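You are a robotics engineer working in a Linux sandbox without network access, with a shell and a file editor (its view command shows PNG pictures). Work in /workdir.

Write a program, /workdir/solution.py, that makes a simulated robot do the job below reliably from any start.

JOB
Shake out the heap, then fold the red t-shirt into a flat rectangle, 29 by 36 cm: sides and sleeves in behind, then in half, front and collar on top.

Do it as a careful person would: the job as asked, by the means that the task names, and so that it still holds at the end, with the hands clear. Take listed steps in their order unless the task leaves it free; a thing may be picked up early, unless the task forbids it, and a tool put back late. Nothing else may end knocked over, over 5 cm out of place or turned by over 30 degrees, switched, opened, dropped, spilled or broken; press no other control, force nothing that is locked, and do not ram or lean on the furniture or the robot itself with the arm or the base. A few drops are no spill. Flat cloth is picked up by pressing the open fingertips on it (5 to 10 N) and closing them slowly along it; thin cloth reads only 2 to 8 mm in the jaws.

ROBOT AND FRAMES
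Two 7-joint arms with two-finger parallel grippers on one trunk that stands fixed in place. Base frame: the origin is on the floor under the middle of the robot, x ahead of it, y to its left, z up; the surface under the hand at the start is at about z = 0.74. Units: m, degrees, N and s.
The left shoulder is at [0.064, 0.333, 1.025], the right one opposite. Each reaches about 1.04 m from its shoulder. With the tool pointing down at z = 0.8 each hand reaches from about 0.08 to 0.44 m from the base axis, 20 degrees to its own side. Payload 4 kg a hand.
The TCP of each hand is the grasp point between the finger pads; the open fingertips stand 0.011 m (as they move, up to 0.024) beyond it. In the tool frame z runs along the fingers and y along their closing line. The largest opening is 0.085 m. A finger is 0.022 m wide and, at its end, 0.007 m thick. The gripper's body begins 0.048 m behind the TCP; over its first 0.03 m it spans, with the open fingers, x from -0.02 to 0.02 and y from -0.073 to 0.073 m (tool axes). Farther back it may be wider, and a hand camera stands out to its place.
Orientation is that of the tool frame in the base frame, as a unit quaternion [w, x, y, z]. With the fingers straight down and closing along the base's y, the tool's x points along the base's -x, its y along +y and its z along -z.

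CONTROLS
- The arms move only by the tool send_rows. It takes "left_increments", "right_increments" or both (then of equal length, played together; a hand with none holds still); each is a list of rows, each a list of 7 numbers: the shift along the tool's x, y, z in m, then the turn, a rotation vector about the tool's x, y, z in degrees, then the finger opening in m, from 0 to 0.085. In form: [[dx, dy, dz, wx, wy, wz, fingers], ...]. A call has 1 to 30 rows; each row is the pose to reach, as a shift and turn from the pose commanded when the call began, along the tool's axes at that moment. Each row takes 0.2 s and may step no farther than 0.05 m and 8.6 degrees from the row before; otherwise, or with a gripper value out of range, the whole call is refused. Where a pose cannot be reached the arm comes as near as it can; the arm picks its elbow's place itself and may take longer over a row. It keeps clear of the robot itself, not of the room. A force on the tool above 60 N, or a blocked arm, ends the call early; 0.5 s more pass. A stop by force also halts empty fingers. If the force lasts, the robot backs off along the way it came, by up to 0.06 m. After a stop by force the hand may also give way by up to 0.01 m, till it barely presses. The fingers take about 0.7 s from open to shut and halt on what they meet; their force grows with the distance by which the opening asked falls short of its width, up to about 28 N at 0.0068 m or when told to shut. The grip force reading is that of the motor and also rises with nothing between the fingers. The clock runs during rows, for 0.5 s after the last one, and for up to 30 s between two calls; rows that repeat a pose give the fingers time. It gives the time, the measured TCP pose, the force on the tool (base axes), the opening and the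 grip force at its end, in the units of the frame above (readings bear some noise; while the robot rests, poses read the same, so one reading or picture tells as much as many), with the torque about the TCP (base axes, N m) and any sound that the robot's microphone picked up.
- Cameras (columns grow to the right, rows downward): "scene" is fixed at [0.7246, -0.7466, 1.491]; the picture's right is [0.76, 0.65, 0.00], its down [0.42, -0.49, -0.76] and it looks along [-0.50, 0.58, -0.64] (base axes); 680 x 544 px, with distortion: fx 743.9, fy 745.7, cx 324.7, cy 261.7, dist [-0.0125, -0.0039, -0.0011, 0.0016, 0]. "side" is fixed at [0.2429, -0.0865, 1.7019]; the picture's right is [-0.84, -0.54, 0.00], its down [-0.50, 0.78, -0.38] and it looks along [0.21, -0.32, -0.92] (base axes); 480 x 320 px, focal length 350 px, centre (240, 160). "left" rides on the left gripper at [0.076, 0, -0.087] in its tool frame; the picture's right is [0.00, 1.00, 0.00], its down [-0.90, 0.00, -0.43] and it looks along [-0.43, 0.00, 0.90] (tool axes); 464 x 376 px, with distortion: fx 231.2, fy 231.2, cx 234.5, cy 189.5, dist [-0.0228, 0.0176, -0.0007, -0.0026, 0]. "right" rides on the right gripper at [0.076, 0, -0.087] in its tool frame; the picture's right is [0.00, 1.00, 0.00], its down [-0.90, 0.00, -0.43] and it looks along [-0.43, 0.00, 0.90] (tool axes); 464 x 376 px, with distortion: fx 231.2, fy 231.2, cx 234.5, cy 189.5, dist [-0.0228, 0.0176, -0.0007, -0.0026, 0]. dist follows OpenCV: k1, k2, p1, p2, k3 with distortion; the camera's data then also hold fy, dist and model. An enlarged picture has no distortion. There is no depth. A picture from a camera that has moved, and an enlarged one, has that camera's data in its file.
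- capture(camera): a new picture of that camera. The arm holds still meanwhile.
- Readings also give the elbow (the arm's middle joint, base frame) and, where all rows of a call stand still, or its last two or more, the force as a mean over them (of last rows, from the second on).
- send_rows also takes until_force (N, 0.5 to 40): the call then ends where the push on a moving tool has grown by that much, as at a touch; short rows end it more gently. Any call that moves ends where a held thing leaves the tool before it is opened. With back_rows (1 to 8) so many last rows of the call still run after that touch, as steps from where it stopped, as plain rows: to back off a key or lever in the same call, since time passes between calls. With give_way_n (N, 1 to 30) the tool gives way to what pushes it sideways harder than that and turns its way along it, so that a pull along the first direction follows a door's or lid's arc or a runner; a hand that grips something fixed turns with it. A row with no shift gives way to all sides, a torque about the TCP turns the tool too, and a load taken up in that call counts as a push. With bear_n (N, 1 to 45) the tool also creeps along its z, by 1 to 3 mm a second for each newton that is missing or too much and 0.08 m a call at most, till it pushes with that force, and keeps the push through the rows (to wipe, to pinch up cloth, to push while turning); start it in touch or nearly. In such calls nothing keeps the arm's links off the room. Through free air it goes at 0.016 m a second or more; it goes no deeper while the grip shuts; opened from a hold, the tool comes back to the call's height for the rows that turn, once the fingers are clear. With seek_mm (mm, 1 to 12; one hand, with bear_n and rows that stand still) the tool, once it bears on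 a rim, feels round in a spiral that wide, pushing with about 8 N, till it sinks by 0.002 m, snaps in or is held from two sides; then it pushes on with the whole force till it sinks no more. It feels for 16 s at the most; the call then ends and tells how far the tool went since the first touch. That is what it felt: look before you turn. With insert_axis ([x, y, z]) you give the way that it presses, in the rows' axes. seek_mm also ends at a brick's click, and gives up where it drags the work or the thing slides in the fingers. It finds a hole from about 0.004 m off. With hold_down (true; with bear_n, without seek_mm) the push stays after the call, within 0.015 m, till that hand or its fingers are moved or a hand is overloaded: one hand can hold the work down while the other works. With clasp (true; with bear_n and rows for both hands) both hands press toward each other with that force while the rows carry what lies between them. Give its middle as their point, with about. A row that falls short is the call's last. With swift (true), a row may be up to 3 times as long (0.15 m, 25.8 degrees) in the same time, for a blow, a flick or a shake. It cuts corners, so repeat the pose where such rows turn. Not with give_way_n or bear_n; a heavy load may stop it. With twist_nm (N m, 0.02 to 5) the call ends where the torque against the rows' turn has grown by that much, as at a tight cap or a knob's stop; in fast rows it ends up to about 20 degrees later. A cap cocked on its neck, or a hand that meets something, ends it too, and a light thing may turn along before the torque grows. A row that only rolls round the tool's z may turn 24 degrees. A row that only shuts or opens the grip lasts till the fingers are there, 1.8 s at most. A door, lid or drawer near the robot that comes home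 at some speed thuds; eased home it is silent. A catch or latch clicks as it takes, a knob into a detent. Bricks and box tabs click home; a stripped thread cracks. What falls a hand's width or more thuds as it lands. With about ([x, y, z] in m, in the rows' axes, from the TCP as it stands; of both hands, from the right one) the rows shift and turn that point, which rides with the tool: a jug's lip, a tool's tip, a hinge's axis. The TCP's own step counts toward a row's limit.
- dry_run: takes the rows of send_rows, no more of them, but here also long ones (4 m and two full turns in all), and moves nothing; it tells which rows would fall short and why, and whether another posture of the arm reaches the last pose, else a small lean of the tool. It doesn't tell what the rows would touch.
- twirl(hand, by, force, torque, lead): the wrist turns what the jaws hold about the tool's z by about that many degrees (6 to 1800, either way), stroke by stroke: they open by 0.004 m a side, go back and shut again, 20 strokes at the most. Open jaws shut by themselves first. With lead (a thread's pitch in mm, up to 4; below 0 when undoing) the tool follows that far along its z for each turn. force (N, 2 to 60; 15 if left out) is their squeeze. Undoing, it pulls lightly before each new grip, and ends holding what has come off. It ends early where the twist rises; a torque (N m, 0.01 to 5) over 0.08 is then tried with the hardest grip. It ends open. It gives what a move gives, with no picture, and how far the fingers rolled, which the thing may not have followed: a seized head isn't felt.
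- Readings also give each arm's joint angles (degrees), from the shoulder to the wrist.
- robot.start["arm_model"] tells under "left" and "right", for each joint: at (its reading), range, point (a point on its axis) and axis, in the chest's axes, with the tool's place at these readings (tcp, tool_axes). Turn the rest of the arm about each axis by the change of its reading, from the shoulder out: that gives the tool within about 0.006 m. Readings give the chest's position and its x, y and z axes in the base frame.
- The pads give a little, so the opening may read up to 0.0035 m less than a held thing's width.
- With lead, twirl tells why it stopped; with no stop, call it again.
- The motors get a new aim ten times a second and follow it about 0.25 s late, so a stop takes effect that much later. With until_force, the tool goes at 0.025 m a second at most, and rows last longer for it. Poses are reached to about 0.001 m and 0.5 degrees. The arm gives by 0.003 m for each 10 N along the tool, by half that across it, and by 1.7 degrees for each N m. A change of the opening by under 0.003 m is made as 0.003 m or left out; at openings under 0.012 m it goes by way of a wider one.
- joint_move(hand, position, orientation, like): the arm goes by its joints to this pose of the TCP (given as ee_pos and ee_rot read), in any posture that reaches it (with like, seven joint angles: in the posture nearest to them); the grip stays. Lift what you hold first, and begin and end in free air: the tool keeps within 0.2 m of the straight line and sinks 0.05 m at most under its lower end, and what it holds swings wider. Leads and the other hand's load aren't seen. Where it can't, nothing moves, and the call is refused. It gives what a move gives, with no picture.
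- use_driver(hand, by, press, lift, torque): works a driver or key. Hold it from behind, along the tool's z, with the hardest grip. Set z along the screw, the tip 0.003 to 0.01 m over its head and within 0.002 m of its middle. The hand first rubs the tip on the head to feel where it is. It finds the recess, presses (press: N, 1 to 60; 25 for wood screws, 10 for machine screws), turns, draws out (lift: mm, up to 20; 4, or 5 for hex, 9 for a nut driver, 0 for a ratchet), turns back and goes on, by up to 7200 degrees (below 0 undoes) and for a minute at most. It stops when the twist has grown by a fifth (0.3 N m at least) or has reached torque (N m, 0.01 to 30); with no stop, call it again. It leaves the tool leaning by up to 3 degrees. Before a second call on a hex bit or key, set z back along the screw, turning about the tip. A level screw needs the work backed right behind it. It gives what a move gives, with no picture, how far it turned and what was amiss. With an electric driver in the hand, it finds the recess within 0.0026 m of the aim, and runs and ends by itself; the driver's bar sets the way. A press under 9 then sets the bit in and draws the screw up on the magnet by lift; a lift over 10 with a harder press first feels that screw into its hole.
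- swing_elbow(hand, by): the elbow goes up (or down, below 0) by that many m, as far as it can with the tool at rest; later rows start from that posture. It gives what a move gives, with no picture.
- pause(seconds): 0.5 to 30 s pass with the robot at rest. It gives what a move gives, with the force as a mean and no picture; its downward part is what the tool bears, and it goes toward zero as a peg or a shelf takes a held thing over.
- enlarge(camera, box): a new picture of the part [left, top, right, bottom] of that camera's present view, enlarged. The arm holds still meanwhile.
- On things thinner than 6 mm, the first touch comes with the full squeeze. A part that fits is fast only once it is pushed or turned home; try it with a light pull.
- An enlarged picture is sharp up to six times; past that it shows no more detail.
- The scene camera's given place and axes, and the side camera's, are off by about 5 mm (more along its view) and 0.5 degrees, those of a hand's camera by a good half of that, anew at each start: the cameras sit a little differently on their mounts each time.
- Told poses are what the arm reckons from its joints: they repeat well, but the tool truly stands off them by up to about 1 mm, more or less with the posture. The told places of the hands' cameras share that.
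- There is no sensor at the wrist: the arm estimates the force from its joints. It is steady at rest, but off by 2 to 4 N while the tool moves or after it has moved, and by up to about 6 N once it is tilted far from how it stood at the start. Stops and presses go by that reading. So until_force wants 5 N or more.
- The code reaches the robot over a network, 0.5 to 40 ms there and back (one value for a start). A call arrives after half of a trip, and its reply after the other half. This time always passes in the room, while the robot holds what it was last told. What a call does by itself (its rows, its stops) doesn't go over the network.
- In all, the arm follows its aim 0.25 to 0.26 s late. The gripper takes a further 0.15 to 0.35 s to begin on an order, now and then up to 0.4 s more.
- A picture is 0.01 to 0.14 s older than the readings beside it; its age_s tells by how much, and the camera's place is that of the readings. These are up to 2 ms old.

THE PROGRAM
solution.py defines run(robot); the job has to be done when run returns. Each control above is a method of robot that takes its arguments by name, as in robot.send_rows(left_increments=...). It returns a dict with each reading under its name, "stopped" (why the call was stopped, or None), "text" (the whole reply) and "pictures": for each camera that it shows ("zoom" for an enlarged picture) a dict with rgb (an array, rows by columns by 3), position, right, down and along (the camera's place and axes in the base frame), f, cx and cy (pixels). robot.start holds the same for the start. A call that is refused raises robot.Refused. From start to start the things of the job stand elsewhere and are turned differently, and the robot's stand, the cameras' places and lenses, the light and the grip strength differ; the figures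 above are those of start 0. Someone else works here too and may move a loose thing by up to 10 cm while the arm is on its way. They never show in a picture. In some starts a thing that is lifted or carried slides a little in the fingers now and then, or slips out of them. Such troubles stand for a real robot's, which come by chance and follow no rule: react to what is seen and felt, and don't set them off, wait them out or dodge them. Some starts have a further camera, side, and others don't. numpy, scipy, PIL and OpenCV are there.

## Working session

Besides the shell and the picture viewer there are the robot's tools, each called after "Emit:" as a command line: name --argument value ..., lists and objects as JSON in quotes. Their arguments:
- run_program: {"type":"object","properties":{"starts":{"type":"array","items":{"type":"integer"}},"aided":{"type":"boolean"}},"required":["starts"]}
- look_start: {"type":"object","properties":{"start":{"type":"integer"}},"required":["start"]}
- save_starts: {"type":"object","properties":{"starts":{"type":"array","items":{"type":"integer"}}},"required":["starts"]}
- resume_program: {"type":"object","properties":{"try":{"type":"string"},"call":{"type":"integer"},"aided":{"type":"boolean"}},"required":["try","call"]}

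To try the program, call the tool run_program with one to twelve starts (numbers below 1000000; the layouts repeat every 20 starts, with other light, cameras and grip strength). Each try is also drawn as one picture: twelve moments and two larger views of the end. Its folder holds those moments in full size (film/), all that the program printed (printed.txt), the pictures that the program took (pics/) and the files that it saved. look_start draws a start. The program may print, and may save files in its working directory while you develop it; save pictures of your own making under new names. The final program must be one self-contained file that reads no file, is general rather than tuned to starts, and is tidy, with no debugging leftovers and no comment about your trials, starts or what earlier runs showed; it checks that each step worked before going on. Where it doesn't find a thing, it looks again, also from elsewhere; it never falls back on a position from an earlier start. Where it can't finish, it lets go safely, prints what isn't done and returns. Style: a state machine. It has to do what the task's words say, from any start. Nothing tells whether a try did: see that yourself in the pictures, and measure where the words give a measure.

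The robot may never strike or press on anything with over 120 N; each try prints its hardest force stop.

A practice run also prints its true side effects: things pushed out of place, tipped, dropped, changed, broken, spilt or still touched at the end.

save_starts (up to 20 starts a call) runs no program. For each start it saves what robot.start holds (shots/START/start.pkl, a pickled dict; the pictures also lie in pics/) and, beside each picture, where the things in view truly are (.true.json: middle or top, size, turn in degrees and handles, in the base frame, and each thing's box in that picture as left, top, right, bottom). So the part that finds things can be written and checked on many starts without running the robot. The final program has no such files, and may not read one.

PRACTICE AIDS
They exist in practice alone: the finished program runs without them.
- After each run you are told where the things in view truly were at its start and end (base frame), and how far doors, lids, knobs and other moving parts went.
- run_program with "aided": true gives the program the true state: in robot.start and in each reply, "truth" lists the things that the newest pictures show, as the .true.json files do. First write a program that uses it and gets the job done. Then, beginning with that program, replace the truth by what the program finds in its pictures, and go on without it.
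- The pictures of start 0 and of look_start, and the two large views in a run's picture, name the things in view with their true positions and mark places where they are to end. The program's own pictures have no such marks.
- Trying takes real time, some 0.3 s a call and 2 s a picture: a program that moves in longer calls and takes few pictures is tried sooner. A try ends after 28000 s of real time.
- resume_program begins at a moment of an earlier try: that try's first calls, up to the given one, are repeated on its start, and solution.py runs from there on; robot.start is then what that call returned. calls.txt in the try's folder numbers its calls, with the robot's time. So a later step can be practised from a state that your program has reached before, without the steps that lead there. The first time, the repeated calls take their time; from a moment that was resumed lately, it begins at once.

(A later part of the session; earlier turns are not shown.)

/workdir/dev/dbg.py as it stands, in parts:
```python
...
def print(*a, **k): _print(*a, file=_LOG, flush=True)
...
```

View /workdir/view/a.jpg

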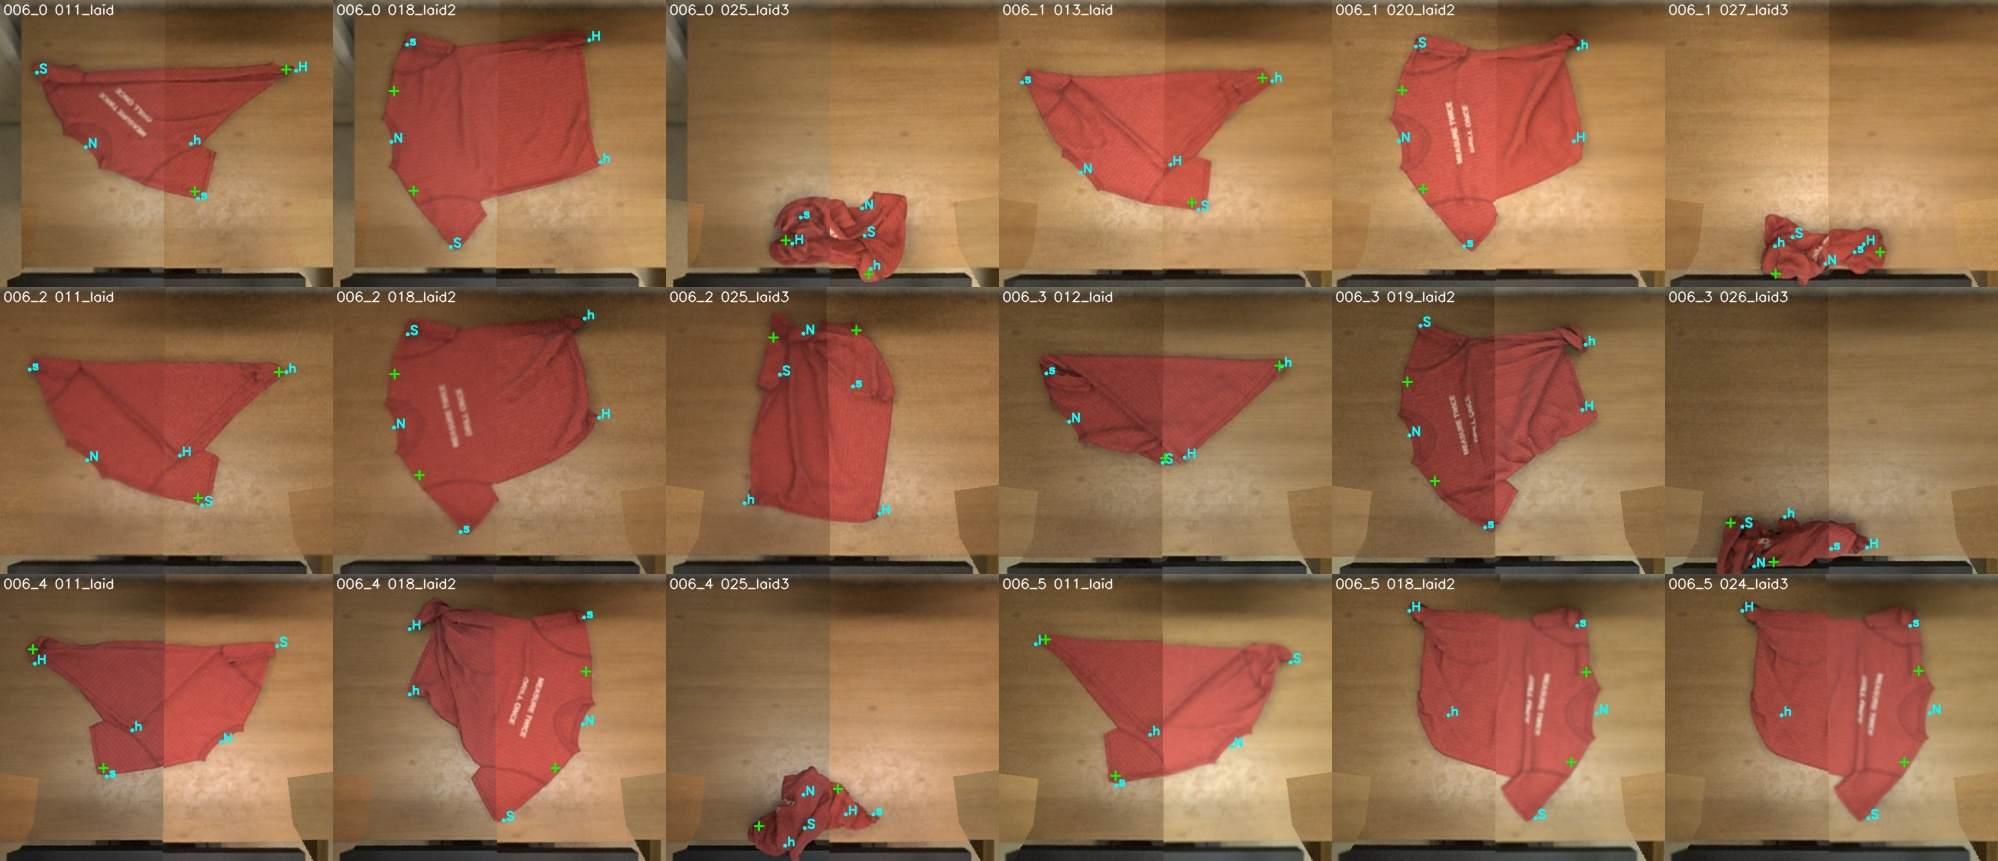

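```bash
cd /workdir; for s in 0 1 2 3 4 5; do grep -B2 -E "TEXT|STOP.*(left the|limit|blocked)" runs/008_start$s/log.txt | grep -E "^#|TEXT|STOP.*(left the|limit|blocked)" | awk -v s=$s '/^#/{p=$0;next}{split(p,a," "); sub(/ *(TEXT|STOP) /,""); sub(/hand out of reach, approached as far as the arm can/,""); sub(/\(1 is at the shoulder\)/,""); print s, a[1], a[2], substr($0,1,110)}'; done; cat dev/kin.py; cat dev/fake.py
```

```text
0 #38 shake_and_lay/s15 right : row 3 (row 3: joint 6 at its end ; short by 0.013 m and 3.0 degrees)
0 #39 shake_and_lay/s12 left : row 1 (row 1: joint 6 at its end ; short by 0.022 m and 10.0 degrees)
0 #39 shake_and_lay/s12 right : row 1 (row 1: joint 6 at its end ; short by 0.028 m and 11.0 degrees)
0 #52 shake_and_lay/s15 left : row 3 (row 3: joint 6 at its end ; short by 0.01 m and 2.0 degrees)
0 #103 shake_and_lay/s14 right : row 6 (row 6: joint 3, 6 at its end ; short by 0.02 m and 5.0 degrees)
1 #26 shake_and_lay/s14 right : row 6 (row 6: joint 3, 6 at its end ; short by 0.007 m and 3.0 degrees)
1 #37 shake_and_lay/s2 stopped in row 2 (right hand): the held thing left the tool; the commanded pose is now the measured one
1 #68 shake_and_lay/s15 left : row 4 (row 4: joint 6 at its end ; short by 0.016 m and 3.0 degrees)
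1 #68 shake_and_lay/s15 right : row 4 (row 4: joint 6 at its end ; short by 0.043 m and 10.0 degrees)
1 #72 look/s9 stopped in row 4 (right hand): the force on the tool passed its limit at 60 N (the readings are from after the
1 #74 look/j0 stopped (right hand): the arm was blocked; the commanded pose is now the measured one
1 #101 release/s5 right : row 2 (row 2: joint 4 at its end ; short by 0.005 m and 0.0 degrees)
1 #102 release/s3 right : row 1 (row 1: joint 4 at its end ; short by 0.011 m and 0.0 degrees)
2 #38 shake_and_lay/s16 left : row 4 (row 4: joint 6 at its end ; short by 0.026 m and 5.0 degrees)
2 #38 shake_and_lay/s16 right : row 4 (row 4: joint 6 at its end ; short by 0.025 m and 5.0 degrees)
2 #39 shake_and_lay/s12 right : row 1 (row 1: joint 6 at its end ; short by 0.021 m and 6.0 degrees)
2 #43 look/s9 stopped in row 4 (right hand): the force on the tool passed its limit at 60 N (the readings are from after the
2 #45 look/j0 stopped (right hand): the arm was blocked; the commanded pose is now the measured one
2 #48 pinch/s15 right : row 10 (row 10: joint 6, 7 at its end ; short by 0.02 m and 16.0 degrees)
2 #49 pinch/s3 right : row 1 (row 1: joint 6, 7 at its end ; short by 0.051 m and 15.0 degrees)
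2 #51 look/s10 right : row 2 (row 2: joint 6, 7 at its end ; short by 0.033 m and 9.0 degrees)
2 #62 shake_and_lay/s15 left : row 3 (row 3: joint 6 at its end ; short by 0.018 m and 4.0 degrees)
2 #75 shake_and_lay/s16 right : row 4 (row 4: joint 6 at its end ; short by 0.036 m and 8.0 degrees)
2 #88 shake_and_lay/s16 right : row 4 (row 4: joint 6 at its end ; short by 0.033 m and 7.0 degrees)
2 #101 shake_and_lay/s15 left : row 4 (row 4: joint 6 at its end ; short by 0.013 m and 3.0 degrees)
2 #101 shake_and_lay/s15 right : row 4 (row 4: joint 6 at its end ; short by 0.047 m and 11.0 degrees)
3 #38 shake_and_lay/s15 left : row 4 (row 4: joint 6 at its end ; short by 0.031 m and 7.0 degrees)
3 #38 shake_and_lay/s15 right : row 4 (row 4: joint 6 at its end ; short by 0.043 m and 10.0 degrees)
3 #42 look/s9 stopped in row 4 (right hand): the arm was blocked; the commanded pose is now the measured one
3 #44 look/j0 stopped (right hand): the arm was blocked; the commanded pose is now the measured one
3 #50 shake_and_lay/s2 stopped in row 2 (left hand): the held thing left the tool; the commanded pose is now the measured one
3 #81 shake_and_lay/s15 left : row 3 (row 3: joint 6 at its end ; short by 0.024 m and 4.0 degrees)
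3 #82 shake_and_lay/s12 left : row 1 (row 1: joint 6 at its end ; short by 0.029 m and 8.0 degrees)
3 #82 shake_and_lay/s12 right : row 1 (row 1: joint 6 at its end ; short by 0.027 m and 13.0 degrees)
4 #16 shake_and_trail/s12 stopped in row 11 (right hand): the held thing left the tool; the commanded pose is now the measured one
4 #75 shake_and_lay/s15 right : row 5 (row 5: joint 6 at its end ; short by 0.013 m and 7.0 degrees)
5 #82 shake_and_lay/s15 left : row 4 (row 4: joint 6 at its end ; short by 0.028 m and 7.0 degrees)
5 #82 shake_and_lay/s15 right : row 4 (row 4: joint 6 at its end ; short by 0.036 m and 8.0 degrees)
5 #95 shake_and_lay/s14 right : row 3 (row 3: joint 6 at its end ; short by 0.011 m and 2.0 degrees)
import numpy as np, pickle
from scipy.spatial.transform import Rotation as Rot
S=pickle.load(open('/workdir/shots/0/start.pkl','rb'))
def rodr(a,t):
    K=np.array([[0,-a[2],a[1]],[a[2],0,-a[0]],[-a[1],a[0],0]]); return np.eye(3)+np.sin(t)*K+(1-np.cos(t))*K@K
class Arm:
    def __init__(s,h,start=S):
        m=start['arm_model'][h]; s.at=np.radians(m['at']); s.rng=np.radians(m['range']); s.pt=np.array(m['point'])+start['chest position']
        s.ax=np.array(m['axis']); s.ax/=np.linalg.norm(s.ax,axis=1)[:,None]; s.tcp=np.array(m['tcp'])+start['chest position']; s.R=np.array(m['tool_axes']).T
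    def fk(s,q):
        R=np.eye(3); t=np.zeros(3); P=[];A=[]
        for i in range(7):
            P.append(R@s.pt[i]+t); A.append(R@s.ax[i])
            Ri=rodr(s.ax[i],q[i]-s.at[i]); t=R@(s.pt[i]-Ri@s.pt[i])+t; R=R@Ri
        return R@s.tcp+t,R@s.R,np.array(P),np.array(A)
    def ik(s,p,R,q0,it=60,null=0.0):
        q=np.array(q0,float)
        for k in range(it):
            P,Rc,pts,A=s.fk(q)
            e=np.r_[p-P,0.3*Rot.from_matrix(R@Rc.T).as_rotvec()]
            if np.linalg.norm(e)<2e-4 and (null==0 or k>20): break
            J=np.vstack([np.cross(A,P-pts).T,0.3*A.T])
            Ji=J.T@np.linalg.inv(J@J.T+1e-4*np.eye(6))
            dq=Ji@e
            if null: 
                g=-np.array([0,0,q[2],0,0,0,0]); dq+=null*(np.eye(7)-Ji@J)@g
            m=np.abs(dq).max()
            if m>0.3: dq*=0.3/m
            q=np.clip(q+dq,s.rng[:,0],s.rng[:,1])
        return q,np.linalg.norm(e[:3]),np.degrees(np.linalg.norm(e[3:])/0.3)
if __name__=='__main__':
    np.set_printoptions(precision=3,suppress=True)
    for h in('left','right'):
        a=Arm(h); p,R,P,A=a.fk(np.zeros(7)); print(h,p,R,P,A,sep='\n')
        for q in ([0,20,0,70,0,90,0],[30,20,0,70,0,0,0]):
            p,R,P,A=a.fk(np.radians(q)); print(q,p,R.T)
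    a=Arm('right'); print(a.fk(np.radians([129.9, 20.0, 152.5, 58.3, -59.5, 69.9, -151.0]))[0],[0.4488, -0.0991, 1.6007])
# kinematics-free stand-in robot: replays saved pictures, checks row limits
import sys,pickle,glob,numpy as np,importlib.util
from scipy.spatial.transform import Rotation as Rot
class Fake:
    class Refused(Exception): pass
    def __init__(s,pics):
        s.start=pickle.load(open('/workdir/shots/1/start.pkl','rb')); s.st={k:v for k,v in s.start.items() if k!='pictures'}; s.pics=pics; s.i=0; s.log=[]
    def rep(s,**k): return {**s.st,'stopped':None,'text':'',**k}
    def send_rows(s,swift=False,**a):
        for h in('left','right'):
            r=a.get(h+'_increments')
            if not r: continue
            r=np.array(r); assert len(r)<=30 and np.isfinite(r).all(); k=3 if swift else 1
            assert np.linalg.norm(np.diff(np.r_[np.zeros((1,3)),r[:,:3]],axis=0),axis=1).max()<=0.05*k
            Q=Rot.from_rotvec(np.r_[np.zeros((1,3)),r[:,3:6]],degrees=True); assert np.degrees((Q[:-1].inv()*Q[1:]).magnitude()).max()<=8.6*k
            R=Rot.from_quat(np.roll(s.st[h+'_ee_rot'],-1)); s.st[h+'_ee_pos']=(np.array(s.st[h+'_ee_pos'])+R.apply(r[-1,:3])).tolist()
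            s.st[h+'_ee_rot']=np.roll((R*Q[-1]).as_quat(),1).tolist(); s.st[h+'_opening']=max(r[-1,6],0.004); n=len(r)
        s.st['t']=round(s.st['t']+0.2*n+0.5,1)
        return s.rep()
    def dry_run(s,**a): return {'stopped':None,'text':'every row is in reach'}
    def joint_move(s,hand,position,orientation,like=None):
        s.st[hand+'_ee_pos']=position; s.st[hand+'_ee_rot']=orientation; s.st[hand+'_joint angles']=like or [0]*7; return s.rep()
    def capture(s,camera):
        p=s.pics[min(s.i,len(s.pics)-1)]; s.i+=1; return s.rep(pictures={camera:p})
    def enlarge(s,camera,box): return s.rep(pictures={'zoom':s.pics[-1]})
    def pause(s,seconds): return s.rep()
def load():
    sp=importlib.util.spec_from_file_location('sol','/workdir/solution.py'); m=importlib.util.module_from_spec(sp); sp.loader.exec_module(m); return m
def pics(run,ns): return [pickle.load(open(glob.glob(f'/workdir/runs/{run}/snap_{n:03d}_*.pkl')[0],'rb'))['pic'] for n in ns]
```

```bash
cd /workdir; cp dev/core.py dev/core_008.py; cat > /tmp/fit.py <<'E'
import re,glob,sys,numpy as np
sys.path.insert(0,'dev'); import kin
A={h:kin.Arm(h) for h in('left','right')}
SH={'left':np.array([.06,.33,1.025]),'right':np.array([.06,-.33,1.025])}
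out=[]
for f in glob.glob('runs/008_*/log.txt'):
    for l in open(f):
        for m in re.finditer(r'\|([lr]) \[[^\]]*\] F\[[^\]]*\] o[\d.]+ q\[([^\]]*)\]',l):
            h='left' if m[1]=='l' else 'right'; q=np.array(m[2].split(','),float)
            p,R,P,_=A[h].fk(np.radians(q)); f_=R[:,2]; w=p-0.31*f_; arm=w-SH[h]; r=np.linalg.norm(arm); arm/=r
            o=p[:2]-SH[h][:2]; o/=np.linalg.norm(o); sag=np.r_[o,-1]; sag-=sag@arm*arm; sag/=np.linalg.norm(sag)
            inner=np.arccos(np.clip((.314**2+r*r-.421**2)/(2*.314*r),-1,1))
            b=np.degrees(np.arccos((arm*np.cos(inner)+sag*np.sin(inner))@f_))
            out.append((abs(q[5]),b,r,q[3],np.linalg.norm(w-P[5])))
o=np.array(out); print(len(o),'wrist err',o[:,4].mean())
for lo in range(0,120,15):
    s=o[(o[:,0]>=lo)&(o[:,0]<lo+15)]
    if len(s): print(lo,len(s),np.percentile(s[:,0]-s[:,1],[0,10,50,90,100]).round())
s=o[o[:,0]>=116]; print(s[:,1].round())
E
python3 /tmp/fit.py
```

```text
917 wrist err 0.0005709790414254746
0 3 [4. 4. 4. 4. 4.]
15 19 [0. 0. 1. 4. 5.]
30 242 [-3. -0.  1.  4. 12.]
45 183 [-2. -0.  2. 13. 17.]
60 175 [-3.  0.  0.  8. 11.]
75 150 [-2. -0.  0. 16. 53.]
90 60 [-1. -0.  0. 18. 55.]
105 85 [-3. -1.  1. 14. 54.]
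[118. 120. 119. 119. 118. 119.  88. 117. 117. 118. 120. 118. 119. 117.
 118. 119.  89. 118. 118. 118. 118. 117. 118.  66.  65.  65.  63. 117.
 119. 118. 118. 118. 118. 118. 117. 117.]
```

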